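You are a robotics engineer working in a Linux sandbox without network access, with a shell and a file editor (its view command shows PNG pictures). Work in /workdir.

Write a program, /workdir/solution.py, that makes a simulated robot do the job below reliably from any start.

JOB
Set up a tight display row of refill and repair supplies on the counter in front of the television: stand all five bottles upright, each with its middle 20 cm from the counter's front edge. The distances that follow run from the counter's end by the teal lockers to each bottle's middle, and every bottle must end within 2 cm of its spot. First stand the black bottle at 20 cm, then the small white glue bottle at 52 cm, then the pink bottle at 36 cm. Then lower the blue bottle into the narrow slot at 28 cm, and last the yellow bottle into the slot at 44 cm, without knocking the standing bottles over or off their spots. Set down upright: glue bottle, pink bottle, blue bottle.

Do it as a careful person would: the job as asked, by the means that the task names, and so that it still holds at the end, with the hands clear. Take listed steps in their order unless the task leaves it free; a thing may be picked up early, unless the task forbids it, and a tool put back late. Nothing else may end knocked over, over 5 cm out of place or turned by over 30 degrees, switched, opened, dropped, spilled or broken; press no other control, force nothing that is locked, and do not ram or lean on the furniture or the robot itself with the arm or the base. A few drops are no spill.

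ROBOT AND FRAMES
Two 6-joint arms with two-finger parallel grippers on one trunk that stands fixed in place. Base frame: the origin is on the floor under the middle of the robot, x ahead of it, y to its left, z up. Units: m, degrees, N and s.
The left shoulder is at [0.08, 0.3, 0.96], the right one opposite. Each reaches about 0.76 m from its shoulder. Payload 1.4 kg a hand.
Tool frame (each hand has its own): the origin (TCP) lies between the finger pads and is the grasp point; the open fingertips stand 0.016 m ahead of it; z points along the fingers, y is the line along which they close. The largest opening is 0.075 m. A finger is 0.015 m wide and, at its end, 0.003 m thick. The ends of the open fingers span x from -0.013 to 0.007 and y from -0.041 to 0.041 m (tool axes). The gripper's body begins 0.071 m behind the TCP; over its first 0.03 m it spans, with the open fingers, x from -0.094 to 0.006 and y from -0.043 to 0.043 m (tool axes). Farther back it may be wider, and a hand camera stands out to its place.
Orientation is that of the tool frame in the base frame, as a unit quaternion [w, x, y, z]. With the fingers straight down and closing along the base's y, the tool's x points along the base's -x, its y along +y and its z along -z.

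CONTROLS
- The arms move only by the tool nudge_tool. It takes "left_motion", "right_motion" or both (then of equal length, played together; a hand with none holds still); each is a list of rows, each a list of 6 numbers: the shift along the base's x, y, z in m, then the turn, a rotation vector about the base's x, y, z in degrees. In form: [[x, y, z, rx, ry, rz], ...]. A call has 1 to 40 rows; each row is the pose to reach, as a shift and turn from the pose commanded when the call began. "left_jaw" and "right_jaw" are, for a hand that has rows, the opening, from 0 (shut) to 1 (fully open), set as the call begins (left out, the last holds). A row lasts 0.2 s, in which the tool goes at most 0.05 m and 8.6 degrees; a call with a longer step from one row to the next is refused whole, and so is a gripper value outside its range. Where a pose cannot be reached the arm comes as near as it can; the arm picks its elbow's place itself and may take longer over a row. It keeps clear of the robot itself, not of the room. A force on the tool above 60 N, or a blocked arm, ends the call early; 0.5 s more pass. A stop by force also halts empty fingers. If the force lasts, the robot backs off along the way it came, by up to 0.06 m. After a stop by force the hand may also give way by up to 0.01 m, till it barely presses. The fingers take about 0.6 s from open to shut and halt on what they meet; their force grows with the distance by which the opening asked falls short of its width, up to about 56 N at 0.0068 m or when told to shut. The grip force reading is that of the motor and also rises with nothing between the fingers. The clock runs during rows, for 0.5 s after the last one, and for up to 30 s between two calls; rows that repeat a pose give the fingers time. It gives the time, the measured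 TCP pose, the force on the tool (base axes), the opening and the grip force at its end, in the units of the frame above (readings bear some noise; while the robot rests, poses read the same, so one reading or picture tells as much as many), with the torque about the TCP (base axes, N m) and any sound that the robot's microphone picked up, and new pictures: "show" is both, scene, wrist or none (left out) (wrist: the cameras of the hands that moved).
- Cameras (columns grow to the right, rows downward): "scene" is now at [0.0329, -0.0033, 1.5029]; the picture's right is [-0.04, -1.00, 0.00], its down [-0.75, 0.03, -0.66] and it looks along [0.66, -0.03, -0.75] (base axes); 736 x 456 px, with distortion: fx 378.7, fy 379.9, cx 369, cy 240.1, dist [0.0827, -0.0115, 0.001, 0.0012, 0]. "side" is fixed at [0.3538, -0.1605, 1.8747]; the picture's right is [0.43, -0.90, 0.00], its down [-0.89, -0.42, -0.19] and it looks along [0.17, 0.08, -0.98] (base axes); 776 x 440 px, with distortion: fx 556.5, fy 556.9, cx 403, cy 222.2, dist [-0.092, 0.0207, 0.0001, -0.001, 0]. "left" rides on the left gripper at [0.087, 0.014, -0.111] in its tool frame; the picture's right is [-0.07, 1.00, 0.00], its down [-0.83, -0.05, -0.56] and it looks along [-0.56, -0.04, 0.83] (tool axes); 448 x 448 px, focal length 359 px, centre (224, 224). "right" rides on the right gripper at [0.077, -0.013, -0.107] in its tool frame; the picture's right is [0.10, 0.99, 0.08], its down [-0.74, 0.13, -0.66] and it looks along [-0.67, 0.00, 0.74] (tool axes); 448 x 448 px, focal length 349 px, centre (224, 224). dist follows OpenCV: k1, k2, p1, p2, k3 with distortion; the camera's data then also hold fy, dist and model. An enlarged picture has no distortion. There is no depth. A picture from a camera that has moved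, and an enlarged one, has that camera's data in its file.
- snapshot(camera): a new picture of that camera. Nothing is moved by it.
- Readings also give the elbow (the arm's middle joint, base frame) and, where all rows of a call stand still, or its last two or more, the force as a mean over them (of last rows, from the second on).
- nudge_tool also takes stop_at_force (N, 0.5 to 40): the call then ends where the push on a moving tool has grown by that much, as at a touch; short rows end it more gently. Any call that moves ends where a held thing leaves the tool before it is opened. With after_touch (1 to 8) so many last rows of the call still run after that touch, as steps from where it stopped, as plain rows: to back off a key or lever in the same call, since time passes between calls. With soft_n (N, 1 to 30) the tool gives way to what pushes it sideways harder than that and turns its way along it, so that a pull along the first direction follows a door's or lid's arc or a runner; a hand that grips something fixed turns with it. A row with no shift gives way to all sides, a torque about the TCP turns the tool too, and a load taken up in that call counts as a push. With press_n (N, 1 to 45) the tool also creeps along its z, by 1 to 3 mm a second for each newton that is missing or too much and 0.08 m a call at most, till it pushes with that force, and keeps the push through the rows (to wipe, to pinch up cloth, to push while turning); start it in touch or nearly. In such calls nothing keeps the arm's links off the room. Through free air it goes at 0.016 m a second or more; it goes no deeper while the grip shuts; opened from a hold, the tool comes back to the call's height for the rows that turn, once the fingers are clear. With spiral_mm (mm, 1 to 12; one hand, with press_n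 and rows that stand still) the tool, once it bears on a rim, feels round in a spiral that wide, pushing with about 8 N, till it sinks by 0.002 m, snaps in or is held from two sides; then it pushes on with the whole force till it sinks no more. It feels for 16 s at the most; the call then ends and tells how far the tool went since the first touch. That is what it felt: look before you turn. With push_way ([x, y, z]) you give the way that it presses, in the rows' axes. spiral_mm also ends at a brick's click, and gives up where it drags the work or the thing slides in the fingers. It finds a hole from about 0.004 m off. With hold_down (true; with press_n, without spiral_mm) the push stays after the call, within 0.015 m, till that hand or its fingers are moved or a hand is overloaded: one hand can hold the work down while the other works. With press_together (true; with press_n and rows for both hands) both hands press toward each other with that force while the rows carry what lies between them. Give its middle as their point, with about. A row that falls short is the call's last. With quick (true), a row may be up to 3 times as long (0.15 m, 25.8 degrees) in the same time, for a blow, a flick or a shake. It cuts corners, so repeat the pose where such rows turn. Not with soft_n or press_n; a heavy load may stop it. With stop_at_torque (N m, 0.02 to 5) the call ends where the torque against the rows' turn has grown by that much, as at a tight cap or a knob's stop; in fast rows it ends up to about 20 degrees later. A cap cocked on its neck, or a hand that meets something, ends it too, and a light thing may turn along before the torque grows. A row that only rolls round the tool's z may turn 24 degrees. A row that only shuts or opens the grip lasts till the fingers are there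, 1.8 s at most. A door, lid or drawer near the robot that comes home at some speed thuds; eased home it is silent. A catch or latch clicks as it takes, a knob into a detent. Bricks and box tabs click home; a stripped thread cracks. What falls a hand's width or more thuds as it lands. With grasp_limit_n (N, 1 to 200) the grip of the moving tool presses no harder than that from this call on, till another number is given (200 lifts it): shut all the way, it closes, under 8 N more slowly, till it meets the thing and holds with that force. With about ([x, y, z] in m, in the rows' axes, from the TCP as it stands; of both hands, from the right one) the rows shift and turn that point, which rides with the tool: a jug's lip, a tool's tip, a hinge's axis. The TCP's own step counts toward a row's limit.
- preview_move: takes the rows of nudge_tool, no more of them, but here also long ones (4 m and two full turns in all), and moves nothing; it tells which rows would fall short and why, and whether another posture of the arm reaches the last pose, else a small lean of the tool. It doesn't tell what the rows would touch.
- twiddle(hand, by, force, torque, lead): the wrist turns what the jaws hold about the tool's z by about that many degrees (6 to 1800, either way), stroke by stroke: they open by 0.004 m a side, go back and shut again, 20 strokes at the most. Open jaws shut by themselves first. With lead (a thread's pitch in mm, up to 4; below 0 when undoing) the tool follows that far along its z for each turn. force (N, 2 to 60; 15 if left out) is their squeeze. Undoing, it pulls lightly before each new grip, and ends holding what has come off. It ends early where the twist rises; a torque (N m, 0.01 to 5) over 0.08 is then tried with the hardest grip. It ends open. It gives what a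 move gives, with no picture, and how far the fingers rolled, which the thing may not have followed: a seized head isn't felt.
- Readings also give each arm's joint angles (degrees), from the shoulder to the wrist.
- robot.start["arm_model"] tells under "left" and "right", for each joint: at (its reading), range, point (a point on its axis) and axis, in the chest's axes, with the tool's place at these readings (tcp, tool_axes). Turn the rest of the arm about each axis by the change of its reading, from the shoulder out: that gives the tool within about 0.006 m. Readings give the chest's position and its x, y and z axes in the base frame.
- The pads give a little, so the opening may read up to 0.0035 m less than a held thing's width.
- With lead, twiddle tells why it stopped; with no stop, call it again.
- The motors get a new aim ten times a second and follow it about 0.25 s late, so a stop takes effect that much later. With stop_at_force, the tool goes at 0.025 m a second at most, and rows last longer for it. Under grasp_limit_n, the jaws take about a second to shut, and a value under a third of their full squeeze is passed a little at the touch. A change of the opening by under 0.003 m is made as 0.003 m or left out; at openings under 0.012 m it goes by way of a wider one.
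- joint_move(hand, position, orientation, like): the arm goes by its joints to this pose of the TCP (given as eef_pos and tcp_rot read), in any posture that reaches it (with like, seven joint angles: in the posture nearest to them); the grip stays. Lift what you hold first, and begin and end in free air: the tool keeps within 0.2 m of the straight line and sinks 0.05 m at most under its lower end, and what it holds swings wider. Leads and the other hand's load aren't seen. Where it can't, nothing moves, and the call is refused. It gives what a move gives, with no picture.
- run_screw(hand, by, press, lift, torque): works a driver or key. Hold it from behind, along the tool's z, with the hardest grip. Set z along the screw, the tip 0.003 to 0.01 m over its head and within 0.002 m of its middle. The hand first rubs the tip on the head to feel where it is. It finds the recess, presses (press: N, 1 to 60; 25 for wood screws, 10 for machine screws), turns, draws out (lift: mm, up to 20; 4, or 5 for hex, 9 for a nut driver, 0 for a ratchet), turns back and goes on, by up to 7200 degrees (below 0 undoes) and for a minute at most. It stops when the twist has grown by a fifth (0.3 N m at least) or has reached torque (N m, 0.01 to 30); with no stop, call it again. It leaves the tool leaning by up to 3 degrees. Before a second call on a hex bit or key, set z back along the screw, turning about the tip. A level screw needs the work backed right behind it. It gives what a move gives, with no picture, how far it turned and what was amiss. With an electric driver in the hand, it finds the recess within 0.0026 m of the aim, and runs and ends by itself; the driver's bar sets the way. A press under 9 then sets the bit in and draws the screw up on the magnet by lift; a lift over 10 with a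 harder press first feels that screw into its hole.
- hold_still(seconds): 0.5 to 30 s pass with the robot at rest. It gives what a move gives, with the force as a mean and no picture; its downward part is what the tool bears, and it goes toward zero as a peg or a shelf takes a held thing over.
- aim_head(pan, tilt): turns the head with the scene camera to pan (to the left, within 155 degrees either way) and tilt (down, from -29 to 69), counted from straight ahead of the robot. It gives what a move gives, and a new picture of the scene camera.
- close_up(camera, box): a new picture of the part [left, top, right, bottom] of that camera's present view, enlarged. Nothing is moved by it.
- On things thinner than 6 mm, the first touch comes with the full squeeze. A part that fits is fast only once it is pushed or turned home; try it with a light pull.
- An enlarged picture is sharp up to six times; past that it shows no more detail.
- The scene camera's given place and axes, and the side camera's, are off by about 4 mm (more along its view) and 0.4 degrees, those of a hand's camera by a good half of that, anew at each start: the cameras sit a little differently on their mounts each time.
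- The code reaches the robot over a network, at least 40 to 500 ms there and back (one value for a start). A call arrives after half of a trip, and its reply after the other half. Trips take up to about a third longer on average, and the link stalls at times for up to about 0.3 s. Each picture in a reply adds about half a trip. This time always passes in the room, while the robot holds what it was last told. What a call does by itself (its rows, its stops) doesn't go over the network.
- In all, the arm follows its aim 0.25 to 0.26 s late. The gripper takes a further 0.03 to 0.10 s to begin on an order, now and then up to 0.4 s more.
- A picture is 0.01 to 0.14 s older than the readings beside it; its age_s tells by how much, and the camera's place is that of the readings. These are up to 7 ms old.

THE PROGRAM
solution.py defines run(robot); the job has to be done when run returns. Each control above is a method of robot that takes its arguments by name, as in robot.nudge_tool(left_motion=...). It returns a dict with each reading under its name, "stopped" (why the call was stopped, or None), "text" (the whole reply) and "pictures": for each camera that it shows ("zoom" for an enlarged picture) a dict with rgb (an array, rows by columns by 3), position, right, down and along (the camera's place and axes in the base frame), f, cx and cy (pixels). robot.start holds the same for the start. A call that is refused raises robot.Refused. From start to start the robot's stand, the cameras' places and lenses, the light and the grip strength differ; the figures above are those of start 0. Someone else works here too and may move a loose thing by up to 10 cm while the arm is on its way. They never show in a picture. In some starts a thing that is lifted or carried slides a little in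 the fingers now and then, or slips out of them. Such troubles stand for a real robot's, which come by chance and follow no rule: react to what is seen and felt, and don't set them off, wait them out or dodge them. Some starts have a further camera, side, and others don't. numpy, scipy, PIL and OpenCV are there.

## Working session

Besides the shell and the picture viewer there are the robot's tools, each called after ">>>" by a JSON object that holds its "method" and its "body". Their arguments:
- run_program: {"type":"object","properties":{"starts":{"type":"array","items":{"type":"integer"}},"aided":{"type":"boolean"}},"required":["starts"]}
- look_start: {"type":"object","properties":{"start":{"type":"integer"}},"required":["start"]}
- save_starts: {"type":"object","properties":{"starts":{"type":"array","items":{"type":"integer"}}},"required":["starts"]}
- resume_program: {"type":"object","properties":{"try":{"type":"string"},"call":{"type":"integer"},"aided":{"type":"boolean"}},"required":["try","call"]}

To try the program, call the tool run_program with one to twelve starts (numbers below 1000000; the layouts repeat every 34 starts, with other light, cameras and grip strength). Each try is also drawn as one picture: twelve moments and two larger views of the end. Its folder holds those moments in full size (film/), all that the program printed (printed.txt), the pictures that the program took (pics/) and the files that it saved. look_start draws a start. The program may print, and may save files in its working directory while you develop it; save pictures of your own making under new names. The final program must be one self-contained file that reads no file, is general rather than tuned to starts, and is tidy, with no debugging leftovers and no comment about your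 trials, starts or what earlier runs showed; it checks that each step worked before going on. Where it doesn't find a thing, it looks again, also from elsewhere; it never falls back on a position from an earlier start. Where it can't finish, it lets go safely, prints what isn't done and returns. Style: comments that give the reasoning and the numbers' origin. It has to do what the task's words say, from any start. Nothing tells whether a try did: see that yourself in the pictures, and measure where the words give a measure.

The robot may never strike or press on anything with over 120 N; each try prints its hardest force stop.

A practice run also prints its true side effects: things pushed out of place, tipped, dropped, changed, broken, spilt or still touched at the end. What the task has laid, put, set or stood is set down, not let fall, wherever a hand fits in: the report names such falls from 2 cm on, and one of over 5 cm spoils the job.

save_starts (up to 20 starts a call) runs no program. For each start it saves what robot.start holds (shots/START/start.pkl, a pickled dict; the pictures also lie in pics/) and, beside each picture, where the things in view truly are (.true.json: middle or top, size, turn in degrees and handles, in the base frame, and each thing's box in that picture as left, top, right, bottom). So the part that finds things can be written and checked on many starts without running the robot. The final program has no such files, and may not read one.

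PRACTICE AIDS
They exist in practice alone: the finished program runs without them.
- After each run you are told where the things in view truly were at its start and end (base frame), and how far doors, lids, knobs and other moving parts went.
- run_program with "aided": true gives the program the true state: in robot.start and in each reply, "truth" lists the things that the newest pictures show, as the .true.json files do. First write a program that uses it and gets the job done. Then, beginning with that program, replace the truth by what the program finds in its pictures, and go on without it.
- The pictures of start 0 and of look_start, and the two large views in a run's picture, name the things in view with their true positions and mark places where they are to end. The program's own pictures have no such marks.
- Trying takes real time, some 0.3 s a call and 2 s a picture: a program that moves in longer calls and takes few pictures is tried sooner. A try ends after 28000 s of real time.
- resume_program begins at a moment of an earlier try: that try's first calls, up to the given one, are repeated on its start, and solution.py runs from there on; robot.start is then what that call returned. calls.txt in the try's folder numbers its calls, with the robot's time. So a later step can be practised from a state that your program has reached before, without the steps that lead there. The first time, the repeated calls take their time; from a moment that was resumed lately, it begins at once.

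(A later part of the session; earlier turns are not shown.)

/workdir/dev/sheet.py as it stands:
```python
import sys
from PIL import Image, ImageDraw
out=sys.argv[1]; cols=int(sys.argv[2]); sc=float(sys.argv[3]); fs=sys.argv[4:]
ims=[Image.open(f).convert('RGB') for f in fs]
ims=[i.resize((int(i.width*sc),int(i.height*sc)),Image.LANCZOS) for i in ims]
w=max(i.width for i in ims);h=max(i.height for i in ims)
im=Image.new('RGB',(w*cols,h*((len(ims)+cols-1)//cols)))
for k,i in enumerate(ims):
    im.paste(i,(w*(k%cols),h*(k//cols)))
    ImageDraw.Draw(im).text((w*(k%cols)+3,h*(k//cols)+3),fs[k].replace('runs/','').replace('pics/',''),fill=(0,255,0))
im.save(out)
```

```bash
cd /workdir; cat > dev/common.py <<'E'
import pickle,json,glob,os,numpy as np
np.set_printoptions(precision=4,suppress=True,linewidth=200)
NAMES={'black':'black ink bottle','glue':'screen glue bottle','pink':'magenta ink bottle','blue':'cyan ink bottle','yellow':'yellow ink bottle'}
SP={'black':.2,'glue':.52,'pink':.36,'blue':.28,'yellow':.44}
def truth(s):
    T={}
    for f in glob.glob(f'/workdir/shots/{s}/pics/*.true.json'):
        for t in json.load(open(f))['things']: T[t['name']]=t
    return T
def frame(T):
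    c=T.get('demo counter top')
    if c is None: return None
    a=np.radians(c['yaw']); u=np.array([np.cos(a),np.sin(a)])
    L,Rr=T.get('demo counter speaker left door'),T.get('demo counter speaker right door')
    if L and Rr:
        u=np.array(L['pivot'][:2])-Rr['pivot'][:2]; u/=np.linalg.norm(u)
    if u[1]<0:u=-u
    v=np.array([u[1],-u[0]])
    corner=np.array(c['top'][:2])-u*c['size'][0]/2-v*c['size'][1]/2
    return corner,u,v,c['top'][2]
def starts(): return sorted(int(s) for s in os.listdir('/workdir/shots'))
E
cat > dev/reach.py <<'E'
from common import *
for s in starts():
    T=truth(s);F=frame(T)
    d=pickle.load(open(f'/workdir/shots/{s}/start.pkl','rb'))
    if F is None: print(s,s%34,'none',T['black ink bottle']['centre'],list(d['pictures']));continue
    c,u,v,z=F
    o=f"{s:6d} {s%34:2d} {c.round(3)} {np.degrees(np.arctan2(v[1],v[0])):5.1f} {z} {len(d['pictures'])} H{T['black ink bottle']['size'][2]} "
    for k,n in NAMES.items():
        g=c+u*SP[k]+v*.2; p=np.array(T[n]['centre'][:2])
        rr=[max(np.linalg.norm(g-[.08,y]),np.linalg.norm(p-[.08,y])) for y in(.3,-.3)]
        o+=f" {k}:{min(rr):.3f}{'LR'[int(np.argmin(rr))]}"
    print(o)
E
cd dev; python3 reach.py
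```

```text
     0  0 [ 0.462 -0.44 ]  -5.1 0.878 4 H0.117  black:0.601R glue:0.672L pink:0.646R blue:0.618R yellow:0.681R
     1  1 [ 0.531 -0.345]   7.0 0.87 4 H0.118  black:0.650R glue:0.595L pink:0.660L blue:0.667R yellow:0.623L
     2  2 [ 0.48  -0.196]  -1.0 0.882 4 H0.13  black:0.674L glue:0.610L pink:0.622L blue:0.644L yellow:0.611L
     3  3 [ 0.431 -0.442]  -4.9 0.885 4 H0.127  black:0.569R glue:0.641L pink:0.614R blue:0.587R yellow:0.651R
     4  4 [ 0.518 -0.387]   0.0 0.874 4 H0.127  black:0.648R glue:0.659L pink:0.694R blue:0.667R yellow:0.684L
     5  5 [ 0.48  -0.332]   2.0 0.889 4 H0.118  black:0.618R glue:0.591L pink:0.644L blue:0.643R yellow:0.613L
     6  6 [ 0.523 -0.329]   3.0 0.887 4 H0.119  black:0.657R glue:0.623L pink:0.675L blue:0.680R yellow:0.644L
     7  7 [ 0.581 -0.257]   5.0 0.873 4 H0.128  black:0.730R glue:0.655L pink:0.692L blue:0.724L yellow:0.669L
     8  8 [ 0.473 -0.331]  -3.0 0.884 4 H0.118  black:0.624R glue:0.632L pink:0.674L blue:0.652R yellow:0.648L
9 9 none [0.513, -0.154, 0.932] ['scene', 'right', 'left', 'side']
    10 10 [ 0.517 -0.333]   1.0 0.87 4 H0.118  black:0.656R glue:0.638L pink:0.686L blue:0.680R yellow:0.658L
    11 11 [ 0.468 -0.228]  -4.0 0.884 4 H0.121  black:0.654R glue:0.624L pink:0.639L blue:0.661L yellow:0.627L
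    12 12 [ 0.486 -0.212]  -4.0 0.882 4 H0.117  black:0.677R glue:0.642L pink:0.652L blue:0.672L yellow:0.642L
    13 13 [ 0.499 -0.399]   3.8 0.886 4 H0.122  black:0.616R glue:0.608L pink:0.655R blue:0.630R yellow:0.639L
    14 14 [ 0.518 -0.125]   4.0 0.889 4 H0.117  black:0.659L glue:0.611L pink:0.615L blue:0.632L yellow:0.608L
    15 15 [ 0.525 -0.236]   3.0 0.88 4 H0.118  black:0.691R glue:0.617L pink:0.647L blue:0.676L yellow:0.627L
    16 16 [ 0.557 -0.435]   5.7 0.888 4 H0.117  black:0.661R glue:0.655L pink:0.684R blue:0.668R yellow:0.690L
    17 17 [ 0.543 -0.358]   5.0 0.879 4 H0.113  black:0.664R glue:0.629L pink:0.691L blue:0.680R yellow:0.655L
    18 18 [ 0.508 -0.345]   1.0 0.879 4 H0.129  black:0.644R glue:0.630L pink:0.682L blue:0.667R yellow:0.652L
    19 19 [ 0.538 -0.333]   4.0 0.889 4 H0.115  black:0.669R glue:0.630L pink:0.684L blue:0.689R yellow:0.653L
    20 20 [ 0.485 -0.214]  -6.0 0.876 4 H0.126  black:0.679R glue:0.659L pink:0.666L blue:0.683L yellow:0.657L
    21 21 [ 0.493 -0.138]  -7.0 0.882 4 H0.13  black:0.689L glue:0.677L pink:0.664L blue:0.672L yellow:0.666L
    22 22 [ 0.488 -0.314]  -3.0 0.882 4 H0.114  black:0.643R glue:0.644L pink:0.681L blue:0.673R yellow:0.658L
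    23 23 [ 0.504 -0.386]   1.0 0.868 4 H0.118  black:0.632R glue:0.637L pink:0.677R blue:0.650R yellow:0.663L
    24 24 [ 0.514 -0.268]   2.0 0.873 4 H0.118  black:0.671R glue:0.617L pink:0.653L blue:0.693L yellow:0.630L
25 25 none [0.534, -0.112, 0.933] ['scene', 'right', 'left', 'side']
    26 26 [ 0.485 -0.399]  -3.3 0.888 4 H0.12  black:0.623R glue:0.663L pink:0.673R blue:0.643R yellow:0.686L
    27 27 [ 0.486 -0.321]  -4.0 0.872 4 H0.129  black:0.641R glue:0.652L pink:0.688L blue:0.671R yellow:0.666L
    28 28 [ 0.489 -0.427]  -0.4 0.872 4 H0.118  black:0.615R glue:0.648L pink:0.654R blue:0.630R yellow:0.677L
    29 29 [ 0.513 -0.284]   3.0 0.888 4 H0.116  black:0.662R glue:0.607L pink:0.650L blue:0.684L yellow:0.624L
30 30 none [0.568, -0.125, 0.953] ['scene', 'right', 'left', 'side']
31 31 none [0.533, -0.197, 0.927] ['scene', 'right', 'left', 'side']
    32 32 [ 0.555 -0.325]   6.0 0.878 4 H0.115  black:0.681R glue:0.625L pink:0.682L blue:0.700R yellow:0.649L
    33 33 [ 0.488 -0.403]  -3.2 0.878 4 H0.119  black:0.625R glue:0.666L pink:0.674R blue:0.645R yellow:0.690L
    34  0 [ 0.462 -0.44 ]  -5.1 0.878 4 H0.117  black:0.601R glue:0.672L pink:0.646R blue:0.618R yellow:0.681R
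    41  7 [ 0.581 -0.257]   5.0 0.873 4 H0.128  black:0.730R glue:0.655L pink:0.692L blue:0.724L yellow:0.669L
    50 16 [ 0.557 -0.435]   5.7 0.888 4 H0.117  black:0.661R glue:0.655L pink:0.684R blue:0.668R yellow:0.690L
    66 32 [ 0.555 -0.325]   6.0 0.878 4 H0.115  black:0.681R glue:0.625L pink:0.682L blue:0.700R yellow:0.649L
    75  7 [ 0.581 -0.257]   5.0 0.873 4 H0.128  black:0.730R glue:0.655L pink:0.692L blue:0.724L yellow:0.669L
  1000 14 [ 0.518 -0.125]   4.0 0.889 4 H0.117  black:0.659L glue:0.611L pink:0.615L blue:0.632L yellow:0.608L
 54321 23 [ 0.504 -0.386]   1.0 0.868 4 H0.118  black:0.632R glue:0.637L pink:0.677R blue:0.650R yellow:0.663L
777777 27 [ 0.486 -0.321]  -4.0 0.872 4 H0.129  black:0.641R glue:0.652L pink:0.688L blue:0.671R yellow:0.666L
```

```bash
cd /workdir; sed -i 's|corner=np.array(c\[.top.\]\[:2\])-u\*c\[.size.\]\[0\]/2-v\*c\[.size.\]\[1\]/2|corner=np.array(c["top"][:2])-u*(c["size"][0]/2+.02)-v*(c["size"][1]/2+.02)|' dev/common.py; grep corner= dev/common.py
cat > solution.py <<'E'
import numpy as np, pickle
from scipy.spatial.transform import Rotation as R
np.set_printoptions(precision=4,suppress=True,linewidth=200)
NAMES={'black':'black ink bottle','glue':'screen glue bottle','pink':'magenta ink bottle','blue':'cyan ink bottle','yellow':'yellow ink bottle'}
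SP={'black':.2,'glue':.52,'pink':.36,'blue':.28,'yellow':.44}
def rot(r,h):
    q=r[h+'_tcp_rot']; return R.from_quat(list(q[1:])+[q[0]])
def ori(head,pitch):
    return R.from_euler('z',head,degrees=True)*R.from_euler('y',90+pitch,degrees=True)
def run(robot):
    S={'r':robot.start}
    log=[('start',robot.start)]
    T={}
    def note(tag,r):
        log.append((tag,r))
        for t in r.get('truth',[]): T[t['name']]=t
        if 'left_eef_pos' in r: S['r']=r
        return r
    note('s',robot.start)
    def go(tag,step=0.03,kw={},**t):
        n=2; r=S['r']
        cmd={h:(np.array(r[h+'_eef_pos']),rot(r,h)) for h in('left','right')}
        for h,(p,o) in t.items():
            n=max(n,int(np.ceil(np.linalg.norm(np.array(p)-cmd[h][0])/step)),int(np.ceil(np.degrees((o*cmd[h][1].inv()).magnitude())/7)))
        a=dict(kw)
        for h,(p,o) in t.items():
            dp=np.array(p)-cmd[h][0]; dr=(o*cmd[h][1].inv()).as_rotvec(degrees=True)
            a[h+'_motion']=[list(dp*k/n)+list(dr*k/n) for k in range(1,n+1)]
        r=note(tag,robot.nudge_tool(**a))
        for h,(p,o) in t.items():
            print(tag,h,r['clock'],'pos',r[h+'_eef_pos'],'err',np.array(r[h+'_eef_pos'])-p,(rot(r,h)*o.inv()).as_rotvec(degrees=True).round(1),'F',r[h+'_force'],r[h+'_grip_width'],r[h+'_finger_force'],r['stopped'],[l for l in r['text'].split('\n') if 'reach' in l or 'sound' in l])
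        return r
    def jaw(tag,h,w,**k):
        r=note(tag,robot.nudge_tool(**{h+'_motion':[[0]*6]*4,h+'_jaw':w/0.075},**k))
        print(tag,h,r['clock'],'pos',r[h+'_eef_pos'],'F',r[h+'_force'],r[h+'_grip_width'],r[h+'_finger_force'],r['stopped'])
    def pic(tag,c,n=None):
        r=note(tag,robot.snapshot(camera=c))
        if n: 
            t=T[NAMES[n]]; print('    truth',tag,t['centre'],t['tilt'],t['foot_top_z'])
        return r['pictures'][c]
    park={'left':([0.30,0.58,1.10],ori(35,30)),'right':([0.30,-0.58,1.10],ori(-35,30))}
    go('up',left=([0.32,0.32,1.04],ori(0,65)),right=([0.32,-0.32,1.04],ori(0,65)))
    go('park',**park)
    note('head',robot.aim_head(pan=25,tilt=48))
    note('head',robot.aim_head(pan=-5,tilt=48))
    c=T['demo counter top']
    L,Rr=T.get('demo counter speaker left door'),T.get('demo counter speaker right door')
    u=np.array(L['pivot'])-Rr['pivot']; u/=np.linalg.norm(u); v=np.array([u[1],-u[0],0]); Z=np.array([0,0,1.])
    corner=np.array(c['top'])-u*(c['size'][0]/2+.02)-v*(c['size'][1]/2+.02)
    yaw=np.degrees(np.arctan2(v[1],v[0]))
    print('corner',corner,yaw)
    for n in SP:
        pic('look','scene',n)
        t=T[NAMES[n]]; H=t['size'][2]
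        foot=np.array(t['centre'][:2]+[corner[2]]); goal=corner+u*SP[n]+v*.2
        rr=[max(np.linalg.norm(goal[:2]-[.08,y]),np.linalg.norm(foot[:2]-[.08,y])) for y in(.3,-.3)]
        h=['left','right'][int(np.argmin(rr))]
        p=35 if n=='glue' else 20 if min(rr)<0.68 else 14
        gh=0.5*H if n=='glue' else H-0.008
        hd=yaw+(10 if n=='glue' else 0)
        o=ori(hd,p); d=np.array([np.cos(np.radians(hd)),np.sin(np.radians(hd)),0])
        def g(tag,P,**k): return go(n+' '+tag,**{h:(P,o)},**k)
        g('hover',foot+Z*(gh+0.10)-d*0.13)
        g('far',foot+Z*gh-d*0.12); pic(n+' far',h,n)
        t=T[NAMES[n]];foot=np.array(t['centre'][:2]+[corner[2]])
        g('pre',foot+Z*gh-d*0.05); pic(n+' pre',h,n)
        t=T[NAMES[n]];foot=np.array(t['centre'][:2]+[corner[2]])
        g('at',foot+Z*gh,step=0.015);g('at',foot+Z*gh);g('at',foot+Z*gh); pic(n+' at',h,n)
        jaw(n+' shut',h,0,grasp_limit_n=30); pic(n+' shut',h,n)
        g('lift',foot+Z*(gh+0.025),step=0.008); pic(n+' lift',h,n)
        if n in('blue','yellow'):
            g('via',goal+Z*(gh+0.025)-v*0.1,step=0.015); pic(n+' via',h,n)
        g('over',goal+Z*(gh+0.025),step=0.015); g('over',goal+Z*(gh+0.025)); pic(n+' over',h,n); pic(n+' over','scene',n)
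        g('down',goal+Z*(gh-0.012),step=0.004,kw=dict(stop_at_force=8)); pic(n+' down',h,n)
        jaw(n+' open',h,0.06); pic(n+' open',h,n)
        g('back',goal+Z*(gh+0.01)-d*0.08,step=0.015); pic(n+' back',h,n)
        g('away',goal+Z*(gh+0.12)-d*0.27,kw={h+'_jaw':1})
        go('park',**{h:park[h]})
        pic('look','scene',n); print('RESULT',n,np.array(T[NAMES[n]]['centre'])-goal)
    pickle.dump(log,open('log.pkl','wb'))
E
```

```text
    corner=np.array(c["top"][:2])-u*(c["size"][0]/2+.02)-v*(c["size"][1]/2+.02)
```

>>> {"method": "run_program", "body": {"starts": [0,3,7], "aided": true}}

```text
start 0: the program ran to its end; ended at 173 s after 143 calls; force stops 0; side effects: none; picture: runs/005_start0/film.png
truly, at the start (base frame, m): black ink bottle middle [0.52, -0.216, 0.937], turned 80.0 degrees; demo counter top top [0.831, 0.662, 0.878], turned -95.0 degrees; screen glue bottle middle [0.541, 0.028, 0.925], turned 79.0 degrees; magenta ink bottle middle [0.537, -0.109, 0.937], turned 93.0 degrees; cyan ink bottle middle [0.54, -0.356, 0.937], turned 97.0 degrees; yellow ink bottle middle [0.572, 0.145, 0.937], turned 81.0 degrees; AA battery pack middle [0.639, 0.404, 0.888], turned -65.0 degrees; demo counter speaker right door middle [0.491, -0.236, 0.467], turned to 0.0 degrees (shut 0.0, open 110.0); demo counter speaker left door middle [0.53, 0.211, 0.467], turned to 0.0 degrees (shut 0.0, open 110.0)
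truly, at the end (base frame, m): black ink bottle middle [0.661, -0.274, 0.937], turned 82.0 degrees; demo counter top top [0.831, 0.662, 0.878], turned -95.0 degrees; screen glue bottle middle [0.682, 0.041, 0.925], turned 79.0 degrees; magenta ink bottle middle [0.668, -0.117, 0.937], turned 93.0 degrees; cyan ink bottle middle [0.666, -0.196, 0.937], turned 100.0 degrees; yellow ink bottle middle [0.575, 0.144, 0.937], turned 80.0 degrees; AA battery pack middle [0.639, 0.404, 0.888], turned -65.0 degrees; phone case pack middle [0.665, 0.665, 0.887], turned -67.0 degrees
truly, parts that move: demo counter speaker right door turns from 0 (shut) to 110 (open) degrees: 0 at the start, 0 to 0 on the way, 0 at the end; demo counter speaker left door turns from 0 (shut) to 110 (open) degrees: 0 at the start, 0 to 0 on the way, 0 at the end; television power switch turns from 0 (shut) to 50 (open) degrees: -0 at the start, -0 to -0 on the way, -0 at the end; media box power switch turns from 0 (shut) to 50 (open) degrees: 0 at the start, 0 to 0 on the way, 0 at the end
tretched; short by 0.018 m and 0.0 degrees)']
yellow at right 147.9 pos [0.537, 0.1467, 0.9871] err [-0.035   0.0017  0.0001] [-0.3 -0.2  0.2] F [0.2, 1.7, 1.0] 0.075 0.0 None ['right hand out of reach, approached as far as the arm can: row 1 (row 1: the arm is stretched; short by 0.016 m and 0.0 degrees)']
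    truth yellow at [0.572, 0.145, 0.937] 0 [0.878, 0.995]
yellow shut right 152.4 pos [0.537, 0.1478, 0.9851] F [-0.5, -0.3, 1.0] 0.0 32.3 None
    truth yellow shut [0.572, 0.145, 0.937] 0 [0.878, 0.995]
yellow lift right 153.4 pos [0.5391, 0.1457, 0.9852] err [-0.0329  0.0007 -0.0268] [-0.4  0.2  0.4] F [-2.1, -0.2, 0.0] 0.0 32.1 None ['right hand out of reach, approached as far as the arm can: row 1 (row 1: the arm is stretched; short by 0.005 m and 0.0 degrees)']
    truth yellow lift [0.572, 0.145, 0.937] 0 [0.878, 0.995]
yellow via right 156.8 pos [0.5807, -0.0278, 1.0017] err [ 0.0015  0.0007 -0.0103] [-0.9  0.9  0.2] F [4.5, 4.1, 0.8] 0.0 32.1 None []
    truth yellow via [0.575, 0.144, 0.937] 0 [0.878, 0.995]
yellow over right 158.9 pos [0.6759, -0.0374, 1.0237] err [-0.0029 -0.0001  0.0117] [ 0.9 -1.3 -0.5] F [-12.9, -7.3, -4.5] 0.0 32.5 None []
yellow over right 159.9 pos [0.6792, -0.0367, 1.0112] err [ 0.0004  0.0006 -0.0008] [0.2 0.1 0.4] F [-8.2, -4.6, -1.6] 0.0 32.4 None []
    truth yellow over [0.575, 0.144, 0.937] 0 [0.878, 0.995]
    truth yellow over [0.575, 0.144, 0.937] 0 [0.878, 0.995]
yellow down right 161.4 pos [0.6791, -0.0377, 1.01] err [ 0.0003 -0.0004  0.035 ] [-0.2  0.7  0.4] F [-6.8, -4.0, -2.3] 0.0 32.5 stopped in row 3 (right hand): the force on the tool changed by as much as was asked; the commanded pose now lies on the row's line, as far along as the tool got []
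    truth yellow down [0.575, 0.144, 0.937] 0 [0.878, 0.995]
yellow open right 163.4 pos [0.6799, -0.0375, 1.016] F [-3.6, -2.1, -1.4] 0.0601 0.0 None
    truth yellow open [0.575, 0.144, 0.937] 0 [0.878, 0.995]
yellow back right 165.3 pos [0.6007, -0.0322, 0.9857] err [ 0.0016 -0.0019 -0.0113] [-1.   1.2  0.1] F [7.9, 4.4, 0.3] 0.0601 0.0 None []
    truth yellow back [0.575, 0.144, 0.937] 0 [0.878, 0.995]
yellow away right 167.8 pos [0.4112, -0.0127, 1.1084] err [0.0014 0.0008 0.0014] [ 0.2 -0.3 -0.1] F [3.7, 5.9, 2.4] 0.075 0.0 None []
park right 172.4 pos [0.2982, -0.5757, 1.1016] err [-0.0018  0.0043  0.0016] [ 0.8 -0.3 -0.7] F [0.6, 3.8, -4.0] 0.075 0.0 None []
    truth look [0.575, 0.144, 0.937] 0 [0.878, 0.995]
RESULT yellow [-0.1038  0.1813  0.059 ]

start 3: the program ran to its end; ended at 195 s after 143 calls; force stops 0; side effects: none; picture: runs/005_start3/film.png
truly, at the start (base frame, m): black ink bottle middle [0.477, -0.232, 0.949], turned 72.0 degrees; demo counter top top [0.796, 0.661, 0.885], turned -95.0 degrees; screen glue bottle middle [0.506, 0.024, 0.936], turned 89.0 degrees; magenta ink bottle middle [0.508, -0.102, 0.949], turned 70.0 degrees; cyan ink bottle middle [0.492, -0.35, 0.949], turned 81.0 degrees; yellow ink bottle middle [0.549, 0.124, 0.949], turned 100.0 degrees; AA battery pack middle [0.571, 0.37, 0.895], turned -156.0 degrees; phone case pack middle [0.662, 0.646, 0.894], turned 82.0 degrees; demo counter speaker left door middle [0.497, 0.209, 0.474], turned to 0.0 degrees (shut 0.0, open 110.0); demo counter speaker right door middle [0.458, -0.238, 0.474], turned to 0.0 degrees (shut 0.0, open 110.0)
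truly, at the end (base frame, m): black ink bottle middle [0.494, -0.255, 0.949], turned 52.0 degrees; demo counter top top [0.796, 0.661, 0.885], turned -95.0 degrees; screen glue bottle middle [0.657, 0.038, 0.936], turned 87.0 degrees; magenta ink bottle middle [0.632, -0.119, 0.949], turned 77.0 degrees; cyan ink bottle middle [0.496, -0.362, 0.949], turned 90.0 degrees; yellow ink bottle middle [0.638, -0.044, 0.949], turned 94.0 degrees; AA battery pack middle [0.571, 0.37, 0.895], turned -156.0 degrees; phone case pack middle [0.662, 0.646, 0.894], turned 82.0 degrees
truly, parts that move: demo counter speaker left door turns from 0 (shut) to 110 (open) degrees: 0 at the start, 0 to 0 on the way, 0 at the end; demo counter speaker right door turns from 0 (shut) to 110 (open) degrees: 0 at the start, 0 to 0 on the way, 0 at the end; television power switch turns from 0 (shut) to 50 (open) degrees: -0 at the start, -0 to -0 on the way, -0 at the end; media box power switch turns from 0 (shut) to 50 (open) degrees: 0 at the start, 0 to 0 on the way, 0 at the end; media box next channel key slides from 0 (shut) to 2 (open) mm: -0 at the start, -0 to -0 on the way, -0 at the end
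e []
yellow at right 167.3 pos [0.5492, 0.1244, 0.9991] err [ 0.0002  0.0004 -0.0049] [-0.4  0.3 -0. ] F [-7.4, -9.8, -2.5] 0.0747 0.0 None []
yellow at right 168.5 pos [0.5482, 0.1234, 0.9943] err [-0.0008 -0.0006 -0.0097] [-0.9  0.7  0. ] F [-2.9, -4.1, -2.1] 0.0747 0.0 None []
    truth yellow at [0.548, 0.122, 0.949] 0 [0.885, 1.013]
yellow shut right 171.4 pos [0.5465, 0.1227, 0.9943] F [-4.5, -6.3, 0.4] 0.0569 30.6 None
    truth yellow shut [0.546, 0.113, 0.949] 1 [0.885, 1.013]
yellow lift right 173.7 pos [0.5469, 0.1222, 1.0126] err [-0.0021 -0.0018 -0.0164] [-1.2  1.5  0.5] F [0.8, 1.9, -2.1] 0.0569 30.5 None ['right hand out of reach, approached as far as the arm can: row 5 (row 5: the arm is stretched; short by 0.008 m and 0.0 degrees)']
    truth yellow lift [0.542, 0.11, 0.965] 1 [0.901, 1.029]
yellow via right 177.1 pos [0.5458, -0.0308, 1.0181] err [-0.0006 -0.0005 -0.0109] [-1.   1.7 -0.2] F [0.6, 0.2, -3.6] 0.0569 30.4 None []
    truth yellow via [0.545, -0.036, 0.975] 1 [0.911, 1.039]
yellow over right 179.6 pos [0.6437, -0.0392, 1.0359] err [-0.0024 -0.0004  0.0069] [ 1.4 -0.9 -0.2] F [-9.7, -5.4, -6.2] 0.0569 29.9 None []
yellow over right 180.8 pos [0.6464, -0.0378, 1.029] err [0.0003 0.001  0.    ] [ 0.2 -0.   0.2] F [-7.0, -5.5, -4.4] 0.0569 30.7 None []
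    truth yellow over [0.646, -0.042, 0.985] 2 [0.92, 1.05]
    truth yellow over [0.646, -0.042, 0.985] 2 [0.92, 1.05]
yellow down right 182.9 pos [0.6407, -0.0394, 1.0091] err [-0.0054 -0.0006  0.0171] [-1.5  3.   0.5] F [-4.7, -2.4, -2.8] 0.0569 30.6 stopped in row 3 (right hand): the force on the tool changed by as much as was asked; the commanded pose now lies on the row's line, as far along as the tool got []
    truth yellow down [0.639, -0.045, 0.966] 3 [0.901, 1.031]
yellow open right 184.8 pos [0.6451, -0.0369, 1.0177] F [-0.6, -0.5, -0.7] 0.0598 0.0 None
    truth yellow open [0.639, -0.044, 0.949] 0 [0.885, 1.013]
yellow back right 187.1 pos [0.5698, -0.0328, 1.0162] err [ 0.0035 -0.0008  0.0022] [-0.2  0.1  0.1] F [1.4, 0.4, 0.6] 0.0598 0.0 None []
    truth yellow back [0.638, -0.044, 0.949] 0 [0.885, 1.013]
yellow away right 189.8 pos [0.377, -0.0127, 1.1243] err [-0.      0.0032  0.0003] [-0.  -0.7 -0.2] F [2.3, 1.7, -2.0] 0.0749 0.0 None []
park right 194.5 pos [0.2977, -0.5796, 1.1047] err [-0.0023  0.0004  0.0047] [ 0.9 -0.3 -0.7] F [-0.3, 3.1, -2.7] 0.0749 0.0 None []
    truth look [0.638, -0.044, 0.949] 0 [0.885, 1.013]
RESULT yellow [-0.0081 -0.0052  0.064 ]

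start 7: the program crashed; ended at 7 s after 4 calls; force stops 0; side effects: none; picture: runs/005_start7/film.png
truly, at the start (base frame, m): black ink bottle middle [0.588, -0.036, 0.937], turned 84.0 degrees; demo counter top top [0.751, 0.892, 0.873], turned -85.0 degrees; screen glue bottle middle [0.588, 0.198, 0.923], turned 96.0 degrees; magenta ink bottle middle [0.578, 0.083, 0.937], turned 108.0 degrees; cyan ink bottle middle [0.618, -0.146, 0.937], turned 104.0 degrees; yellow ink bottle middle [0.59, 0.316, 0.937], turned 96.0 degrees; AA battery pack middle [0.651, 0.527, 0.883], turned -109.0 degrees
truly, at the end (base frame, m): black ink bottle middle [0.588, -0.036, 0.937], turned 84.0 degrees; demo counter top top [0.751, 0.892, 0.873], turned -85.0 degrees; screen glue bottle middle [0.588, 0.198, 0.923], turned 96.0 degrees; magenta ink bottle middle [0.578, 0.083, 0.937], turned 108.0 degrees; cyan ink bottle middle [0.618, -0.146, 0.937], turned 104.0 degrees; yellow ink bottle middle [0.59, 0.316, 0.937], turned 96.0 degrees; AA battery pack middle [0.651, 0.527, 0.883], turned -109.0 degrees
up left 1.9 pos [0.3216, 0.3196, 1.0395] err [ 0.0016 -0.0004 -0.0005] [ 0.1 -0.2  0.2] F [2.9, -0.6, 1.8] 0.0749 0.1 None []
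up right 1.9 pos [0.3214, -0.3216, 1.0401] err [ 0.0014 -0.0016  0.0001] [-0.1 -0.2 -0. ] F [4.6, -0.4, 4.3] 0.0749 0.1 None []
park left 4.4 pos [0.2981, 0.5814, 1.1041] err [-0.0019  0.0014  0.0041] [ 0.4  0.5 -0.2] F [-0.5, -2.6, -2.3] 0.0749 0.0 None []
park right 4.4 pos [0.299, -0.5754, 1.1018] err [-0.001   0.0046  0.0018] [0.  0.4 0.3] F [-0.6, -0.3, 2.8] 0.0749 0.0 None []
Traceback (most recent call last):
  File "solution.py", line 48, in run
    u=np.array(L['pivot'])-Rr['pivot']; u/=np.linalg.norm(u); v=np.array([u[1],-u[0],0]); Z=np.array([0,0,1.])
               ~^^^^^^^^^
TypeError: 'NoneType' object is not subscriptable
```

```bash
cd /workdir; sed 's/None \[\]//; s/the force on the tool changed.*/FORCE/; s/hand out of reach, approached as far as the arm can//; s/  */ /g' runs/005_start0/printed.txt | grep -v -E 'truth (look|.* far|.* pre|.* back)' | head -54 | cut -c1-170; echo; sed 's/None \[\]//; s/the force on the tool changed.*/FORCE/; s/hand out of reach, approached as far as the arm can//; s/  */ /g' runs/005_start3/printed.txt | grep -v -E 'truth (look|.* far|.* pre|.* back)' | sed -n 6,22p | cut -c1-170
P=runs/005_start0/pics; python3 dev/sheet.py dev/a.png 7 0.6 $(ls $P/*_left.png $P/*_right.png | sort | tail -n +3 | head -21) $(P=runs/005_start3/pics; ls $P/*_left.png $P/*_right.png | sort | tail -n +3 | head -14)
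```

```text
up left 1.8 pos [0.3215, 0.3197, 1.037] err [ 0.0015 -0.0003 -0.003 ] [0.1 0.4 0.1] F [3.9, -0.6, 2.9] 0.075 0.1 
up right 1.8 pos [0.3196, -0.3189, 1.035] err [-0.0004 0.0011 -0.005 ] [-0.2 0.8 -0. ] F [-0.4, 0.8, -4.2] 0.075 0.0 
park left 4.2 pos [0.2988, 0.5774, 1.1039] err [-0.0012 -0.0026 0.0039] [ 0.5 0.1 -0.5] F [-0.2, 1.1, 1.6] 0.075 0.0 
park right 4.2 pos [0.2995, -0.5801, 1.1067] err [-0.0005 -0.0001 0.0067] [-0.5 -0.3 -0. ] F [0.5, 1.6, 0.6] 0.075 0.0 
corner [ 0.4408 -0.458 0.878 ] -5.055558374951987
black hover right 10.6 pos [0.3901, -0.2068, 1.0798] err [-0.0004 -0.0023 -0.0072] [-0.2 0.6 0.3] F [-1.4, -3.4, -3.7] 0.075 0.1 
black far right 12.0 pos [0.4036, -0.2038, 0.9969] err [0.0031 0.0016 0.0099] [ 0.6 -1. 0.1] F [-0.2, 1.1, 2.8] 0.075 0.1 
black pre right 13.4 pos [0.4648, -0.2134, 0.9796] err [-0.0054 -0.0018 -0.0074] [-0.4 0.6 -0.3] F [-5.1, -0.6, -1.6] 0.075 0.0 
black at right 15.0 pos [0.5215, -0.2145, 0.9897] err [0.0015 0.0015 0.0027] [ 0.4 -0.3 0.1] F [-6.5, -0.1, -1.2] 0.075 0.0 
black at right 16.0 pos [0.5219, -0.2148, 0.9897] err [0.0019 0.0012 0.0027] [ 0.1 -0.4 0.1] F [-0.7, 0.1, 0.4] 0.075 0.1 
black at right 17.0 pos [0.5212, -0.2162, 0.9881] err [ 0.0012 -0.0002 0.0011] [-0.1 -0.3 0.1] F [0.4, 0.5, 3.5] 0.075 0.0 
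 truth black at [0.52, -0.216, 0.937] 0 [0.878, 0.995]
black shut right 20.2 pos [0.5211, -0.2172, 0.9875] F [0.5, 0.1, 0.9] 0.036 26.4 None
 truth black shut [0.52, -0.217, 0.937] 1 [0.878, 0.996]
black lift right 21.8 pos [0.5149, -0.2171, 0.9933] err [-0.0051 -0.0011 -0.0187] [-0.8 2.6 0.1] F [-0.2, -1.0, -3.7] 0.036 26.2 
 truth black lift [0.511, -0.22, 0.942] 3 [0.882, 1.002]
black over right 24.8 pos [0.658, -0.2747, 1.0207] err [0.0004 0.0017 0.0087] [ 0.8 -0.9 -0.3] F [-7.7, 0.5, -4.2] 0.036 26.3 
black over right 25.8 pos [0.6581, -0.276, 1.0152] err [0.0005 0.0004 0.0032] [ 0. -0.3 -0.2] F [-3.9, 1.0, -1.9] 0.036 25.9 
 truth black over [0.657, -0.275, 0.963] 1 [0.904, 1.022]
 truth black over [0.657, -0.275, 0.963] 1 [0.904, 1.022]
black down right 28.9 pos [0.6609, -0.2763, 0.9886] err [0.0033 0.0001 0.0136] [ 0.2 -1.7 0.3] F [0.7, 0.3, 2.0] 0.036 25.9 
 truth black down [0.661, -0.275, 0.937] 1 [0.878, 0.996]
black open right 30.7 pos [0.6615, -0.2765, 0.9871] F [0.1, -0.3, 2.9] 0.0601 0.1 None
 truth black open [0.662, -0.274, 0.937] 0 [0.878, 0.995]
black back right 32.7 pos [0.5793, -0.2711, 0.985] err [ 0.0014 -0.0018 -0.012 ] [-0.3 1. -0.1] F [5.3, -0.6, 0.3] 0.0601 0.2 
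black away right 35.1 pos [0.3886, -0.2514, 1.107] err [-0.0001 0.0012 0. ] [-0.1 0.1 0.1] F [-0.4, -0.5, -1.8] 0.075 0.0 
park right 38.1 pos [0.2964, -0.58, 1.1024] err [-0.0036 0. 0.0024] [ 0.1 -0.7 -0.3] F [-0.6, 2.7, -4.4] 0.075 0.2 
RESULT black [0.0034 0.0024 0.059 ]
glue hover left 43.0 pos [0.4105, 0.024, 1.0214] err [-0.001 0.0072 -0.0026] [-0.3 0. 0.2] F [-2.4, 5.0, -2.6] 0.075 0.1 
glue far left 44.5 pos [0.4226, 0.0126, 0.9317] err [ 0.0012 -0.0051 0.0077] [-0.4 -0.6 0. ] F [0.6, -4.1, 2.2] 0.075 0.0 
glue pre left 45.9 pos [0.488, 0.0272, 0.9197] err [-0.0032 0.0035 -0.0043] [0.2 0.4 0.1] F [-6.9, 4.9, -0.8] 0.075 0.1 
glue at left 47.4 pos [0.5429, 0.0257, 0.9261] err [ 0.0019 -0.0023 0.0021] [-0.1 -0.2 0.3] F [-7.3, 5.5, -1.2] 0.075 0.1 
glue at left 48.4 pos [0.5426, 0.0264, 0.9245] err [ 0.0016 -0.0016 0.0005] [ 0.1 -0.2 0. ] F [0.2, -0.9, 2.4] 0.075 0.0 
glue at left 49.5 pos [0.5385, 0.0286, 0.9159] err [-0.0025 0.0006 -0.0081] [ 0.5 0.6 -0.3] F [3.0, -2.9, -0.4] 0.075 0.2 
 truth glue at [0.541, 0.028, 0.925] 0 [0.878, 0.971]
glue shut left 52.8 pos [0.5377, 0.0286, 0.9152] F [1.7, -1.7, 0.0] 0.0295 26.4 None
 truth glue shut [0.541, 0.028, 0.925] 0 [0.878, 0.971]
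glue lift left 54.6 pos [0.5407, 0.0281, 0.9415] err [-0.0003 0.0001 -0.0075] [ 0.4 0.9 -0.2] F [2.2, -1.7, -2.2] 0.0295 26.1 
 truth glue lift [0.544, 0.027, 0.95] 0 [0.904, 0.996]
glue over left 57.1 pos [0.6675, 0.0396, 0.9616] err [-0.0183 -0.0028 0.0126] [-0.8 -1. 0.2] F [-1.6, -0.5, 0.2] 0.0295 27.0 None ['left : row 9 (row 9: the arm is stretc
glue over left 58.0 pos [0.6685, 0.0404, 0.9633] err [-0.0173 -0.002 0.0143] [-0.8 -1.3 0.3] F [-0.4, -1.1, 1.4] 0.0295 26.1 None ['left : row 1 (row 1: the arm is stretc
 truth glue over [0.669, 0.039, 0.971] 2 [0.924, 1.018]
 truth glue over [0.669, 0.039, 0.971] 2 [0.924, 1.018]
glue down left 61.3 pos [0.6794, 0.0428, 0.9212] err [-0.0064 0.0004 0.0092] [-0. -0.2 0.1] F [-0.1, -0.3, 0.5] 0.0295 26.3 None ['left : row 12 (row 12: the arm is stret
 truth glue down [0.68, 0.042, 0.929] 1 [0.883, 0.976]
glue open left 63.1 pos [0.6808, 0.0429, 0.9183] F [1.3, -0.6, 0.0] 0.0596 0.0 None
 truth glue open [0.682, 0.041, 0.925] 0 [0.878, 0.971]
glue back left 65.1 pos [0.6092, 0.0391, 0.9252] err [ 0.0031 0.0036 -0.0088] [ 0.5 1.1 -0.5] F [8.8, -5.0, 0.9] 0.0596 0.0 
glue away left 67.4 pos [0.4147, 0.017, 1.047] err [-0.0021 -0.0021 0.003 ] [0.3 0.2 0.1] F [2.7, -2.4, -0.3] 0.0746 0.0 
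park left 72.0 pos [0.2987, 0.5779, 1.1021] err [-0.0013 -0.0021 0.0021] [-0.5 -0.7 0.5] F [-0.2, -5.1, -5.2] 0.0746 0.1 
RESULT glue [-0.0038 -0.0014 0.047 ]
pink hover right 76.4 pos [0.4077, -0.0986, 1.0859] err [ 0.0002 -0.0011 -0.0011] [-0.2 0.6 0.3] F [-1.8, -3.8, -2.8] 0.075 0.0 
pink far right 77.8 pos [0.4208, -0.0959, 0.9938] err [0.0033 0.0025 0.0068] [ 0.4 -1. -0.1] F [0.0, 2.1, 3.2] 0.075 0.1 
pink pre right 79.2 pos [0.4811, -0.1082, 0.9808] err [-0.0061 -0.0036 -0.0062] [-0.4 0.6 0. ] F [-4.2, -3.4, -0.5] 0.075 0.1 

black hover right 11.7 pos [0.3449, -0.2242, 1.0977] err [-0.0026 -0.0032 -0.0063] [-0.3 1. -0.1] F [-1.2, -3.3, -4.5] 0.0751 0.1 
black far right 13.3 pos [0.3586, -0.2199, 1.0115] err [0.0012 0.0019 0.0075] [ 0.6 -1. -0.3] F [0.1, 2.1, 4.2] 0.0751 0.0 
black pre right 15.0 pos [0.4263, -0.2278, 0.9962] err [-0.0009 -0. -0.0078] [-0.1 0.6 0.2] F [-6.8, -0.3, -2.7] 0.0751 0.0 
black at right 16.9 pos [0.4769, -0.2314, 1.0059] err [-0.0001 0.0006 0.0019] [-0.2 0.1 -0. ] F [-6.2, -2.6, -0.5] 0.0751 0.0 
black at right 18.1 pos [0.4779, -0.2318, 1.0067] err [0.0009 0.0002 0.0027] [ 0. -0.3 0. ] F [-2.2, 0.6, 0.9] 0.0751 0.0 
black at right 19.2 pos [0.4791, -0.2333, 1.0081] err [ 0.0021 -0.0013 0.0041] [ 0.2 -0.7 -0.1] F [-0.2, 0.0, 2.6] 0.0751 0.1 
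 truth black at [0.477, -0.232, 0.949] 0 [0.885, 1.013]
black shut right 22.1 pos [0.4875, -0.2322, 1.0257] F [-1.0, -0.9, 0.6] 0.0272 6.2 None
 truth black shut [0.477, -0.236, 0.949] 0 [0.885, 1.013]
black lift right 23.3 pos [0.4896, -0.2309, 1.0313] err [0.0126 0.0011 0.0023] [ 1.4 -5.6 -0.1] F [0.5, 0.2, -1.1] 0.0 28.9 stopped in row 1 (right hand): the held thing 
 truth black lift [0.476, -0.237, 0.949] 0 [0.885, 1.013]
black over right 26.4 pos [0.6238, -0.2761, 1.0334] err [-0.0019 0.0018 0.0044] [ 0. -0.9 0.2] F [-5.6, 0.0, -2.1] 0.0 28.5 
black over right 27.6 pos [0.6256, -0.2778, 1.0285] err [-0.0001 0.0001 -0.0005] [-0. 0.1 0.1] F [-6.0, 0.3, -0.6] 0.0 28.3 
 truth black over [0.479, -0.237, 0.949] 0 [0.885, 1.013]
 truth black over [0.479, -0.237, 0.949] 0 [0.885, 1.013]
black down right 31.0 pos [0.6278, -0.2787, 0.9961] err [ 0.0021 -0.0008 0.0041] [0.1 0.1 0. ] F [-0.2, 1.3, 3.7] 0.0 28.4 
 truth black down [0.479, -0.237, 0.949] 0 [0.885, 1.013]
```

View /workdir/dev/a.png

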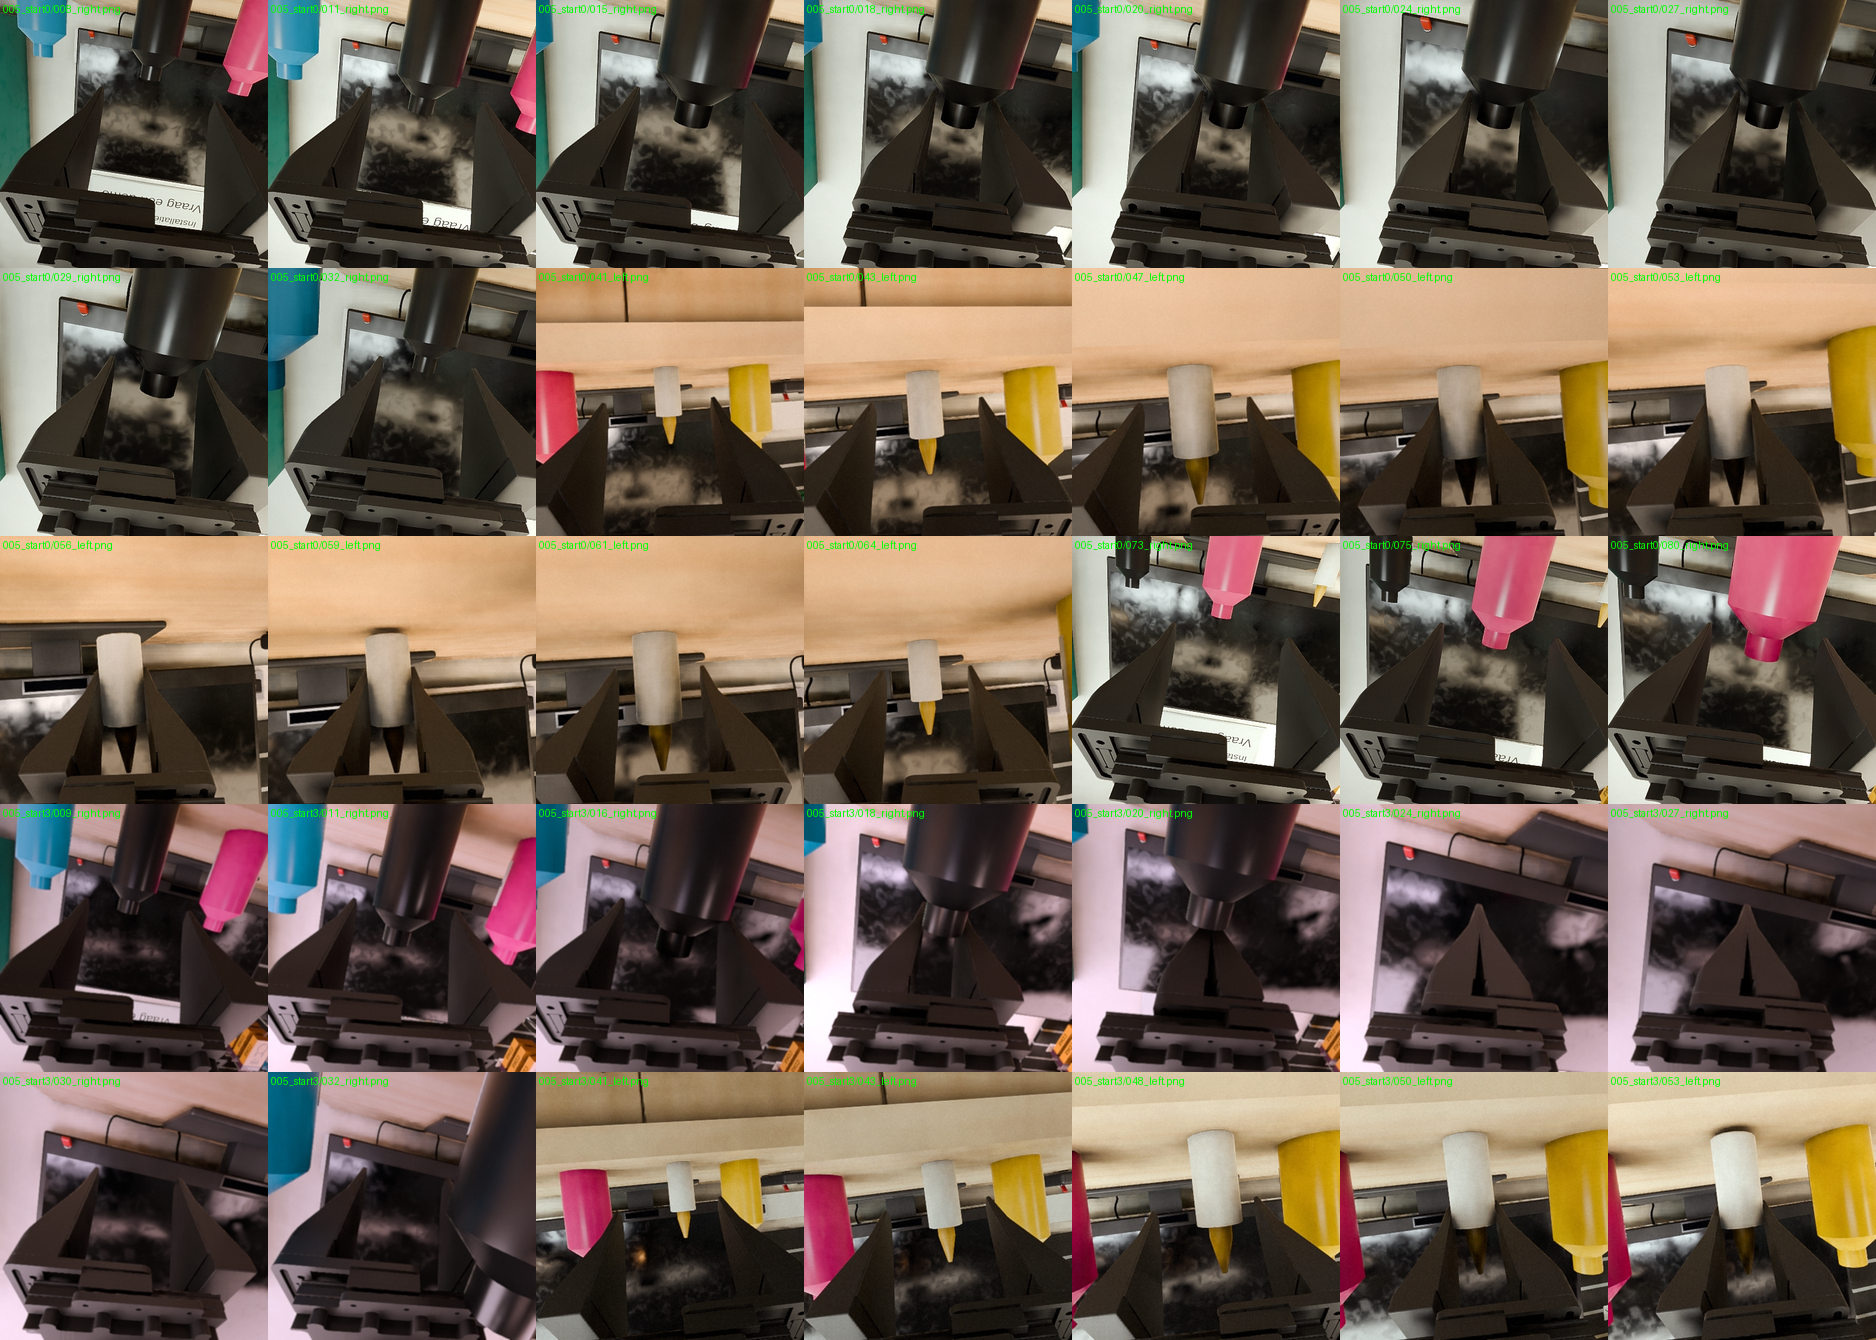

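```bash
cd /workdir; cp solution.py dev/exp2.py
cat > solution.py <<'E'
import numpy as np, pickle
from scipy.spatial.transform import Rotation as R
np.set_printoptions(precision=1,suppress=True,linewidth=200)
def rot(r,h):
    q=r[h+'_tcp_rot']; return R.from_quat(list(q[1:])+[q[0]])
def ori(head,pitch):
    return R.from_euler('z',head,degrees=True)*R.from_euler('y',90+pitch,degrees=True)
def run(robot):
    r=robot.start
    log=[]
    cmd={h:(np.array(r[h+'_eef_pos']),rot(r,h)) for h in('left','right')}
    out=[]
    def go(step=0.03,hold=0,**t):
        n=1
        for h,(p,o) in t.items():
            n=max(n,int(np.ceil(np.linalg.norm(np.array(p)-cmd[h][0])/step)),int(np.ceil(np.degrees((o*cmd[h][1].inv()).magnitude())/7)))
        a={}
        for h,(p,o) in t.items():
            dp=np.array(p)-cmd[h][0]; dr=(o*cmd[h][1].inv()).as_rotvec(degrees=True)
            a[h+'_motion']=[list(dp*min(k,n)/n)+list(dr*min(k,n)/n) for k in range(1,n+1+hold)]
            cmd[h]=(np.array(p),o)
        r=robot.nudge_tool(**a); rep(r,dp,step,hold)
    def rep(r,dp,*x):
        log.append((dict(cmd),r))
        out.append(f"{dp*1000} {x} "+' | '.join(f"{(r[h+'_eef_pos']-cmd[h][0])*1000} F{np.array(r[h+'_force'])}" for h in cmd))
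    def d(x,y,z,**k):
        go(**{h:(cmd[h][0]+np.array([x,y,z])/1000,cmd[h][1]) for h in cmd},**k)
    def shake(ax,amps):
        rows=[list(np.array(ax)*a/1000.)+[0,0,0] for a in amps]
        rep(robot.nudge_tool(left_motion=rows,right_motion=rows),np.array(ax)/1000.,'shake',amps)
    go(left=([0.32,0.32,1.04],ori(0,65)),right=([0.32,-0.32,1.04],ori(0,65)))
    go(left=([0.35,0.2,1.17],ori(0,20)),right=([0.35,-0.2,1.17],ori(0,20)))
    d(230,0,0)
    for i in range(3): d(0,0,0)
    rep(robot.hold_still(seconds=3),np.zeros(3),'still')
    for i in range(8): d(0,0,-3)
    for i in range(2): d(0,0,0)
    for i in range(8): d(0,0,3)
    for i in range(2): d(0,0,0)
    for i in range(5): d(0,3,0)
    for i in range(5): d(0,-3,0)
    for i in range(4): d(-3,0,0)
    for i in range(4): d(3,0,0)
    for st in(0.02,0.005):
        d(-50,0,0,step=st);d(0,0,0);d(50,0,0,step=st);d(0,0,0)
        d(0,0,30,step=st);d(0,0,0);d(0,0,-30,step=st);d(0,0,0)
    d(-50,0,0,hold=5);d(0,0,0);d(50,0,0,hold=5);d(0,0,0)
    shake([1,0,0],[-4,4,-3,3,-2,2,-1,0])
    d(0,0,30);shake([1,0,0],[-4,4,-3,3,-2,2,-1,0])
    d(0,0,-30);shake([1,0,0],[-4,4,-3,3,-2,2,-1,0])
    open('out.txt','w').write('\n'.join(out))
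    pickle.dump((robot.start,log),open('log.pkl','wb'))
E
```

```text
(no output)
```

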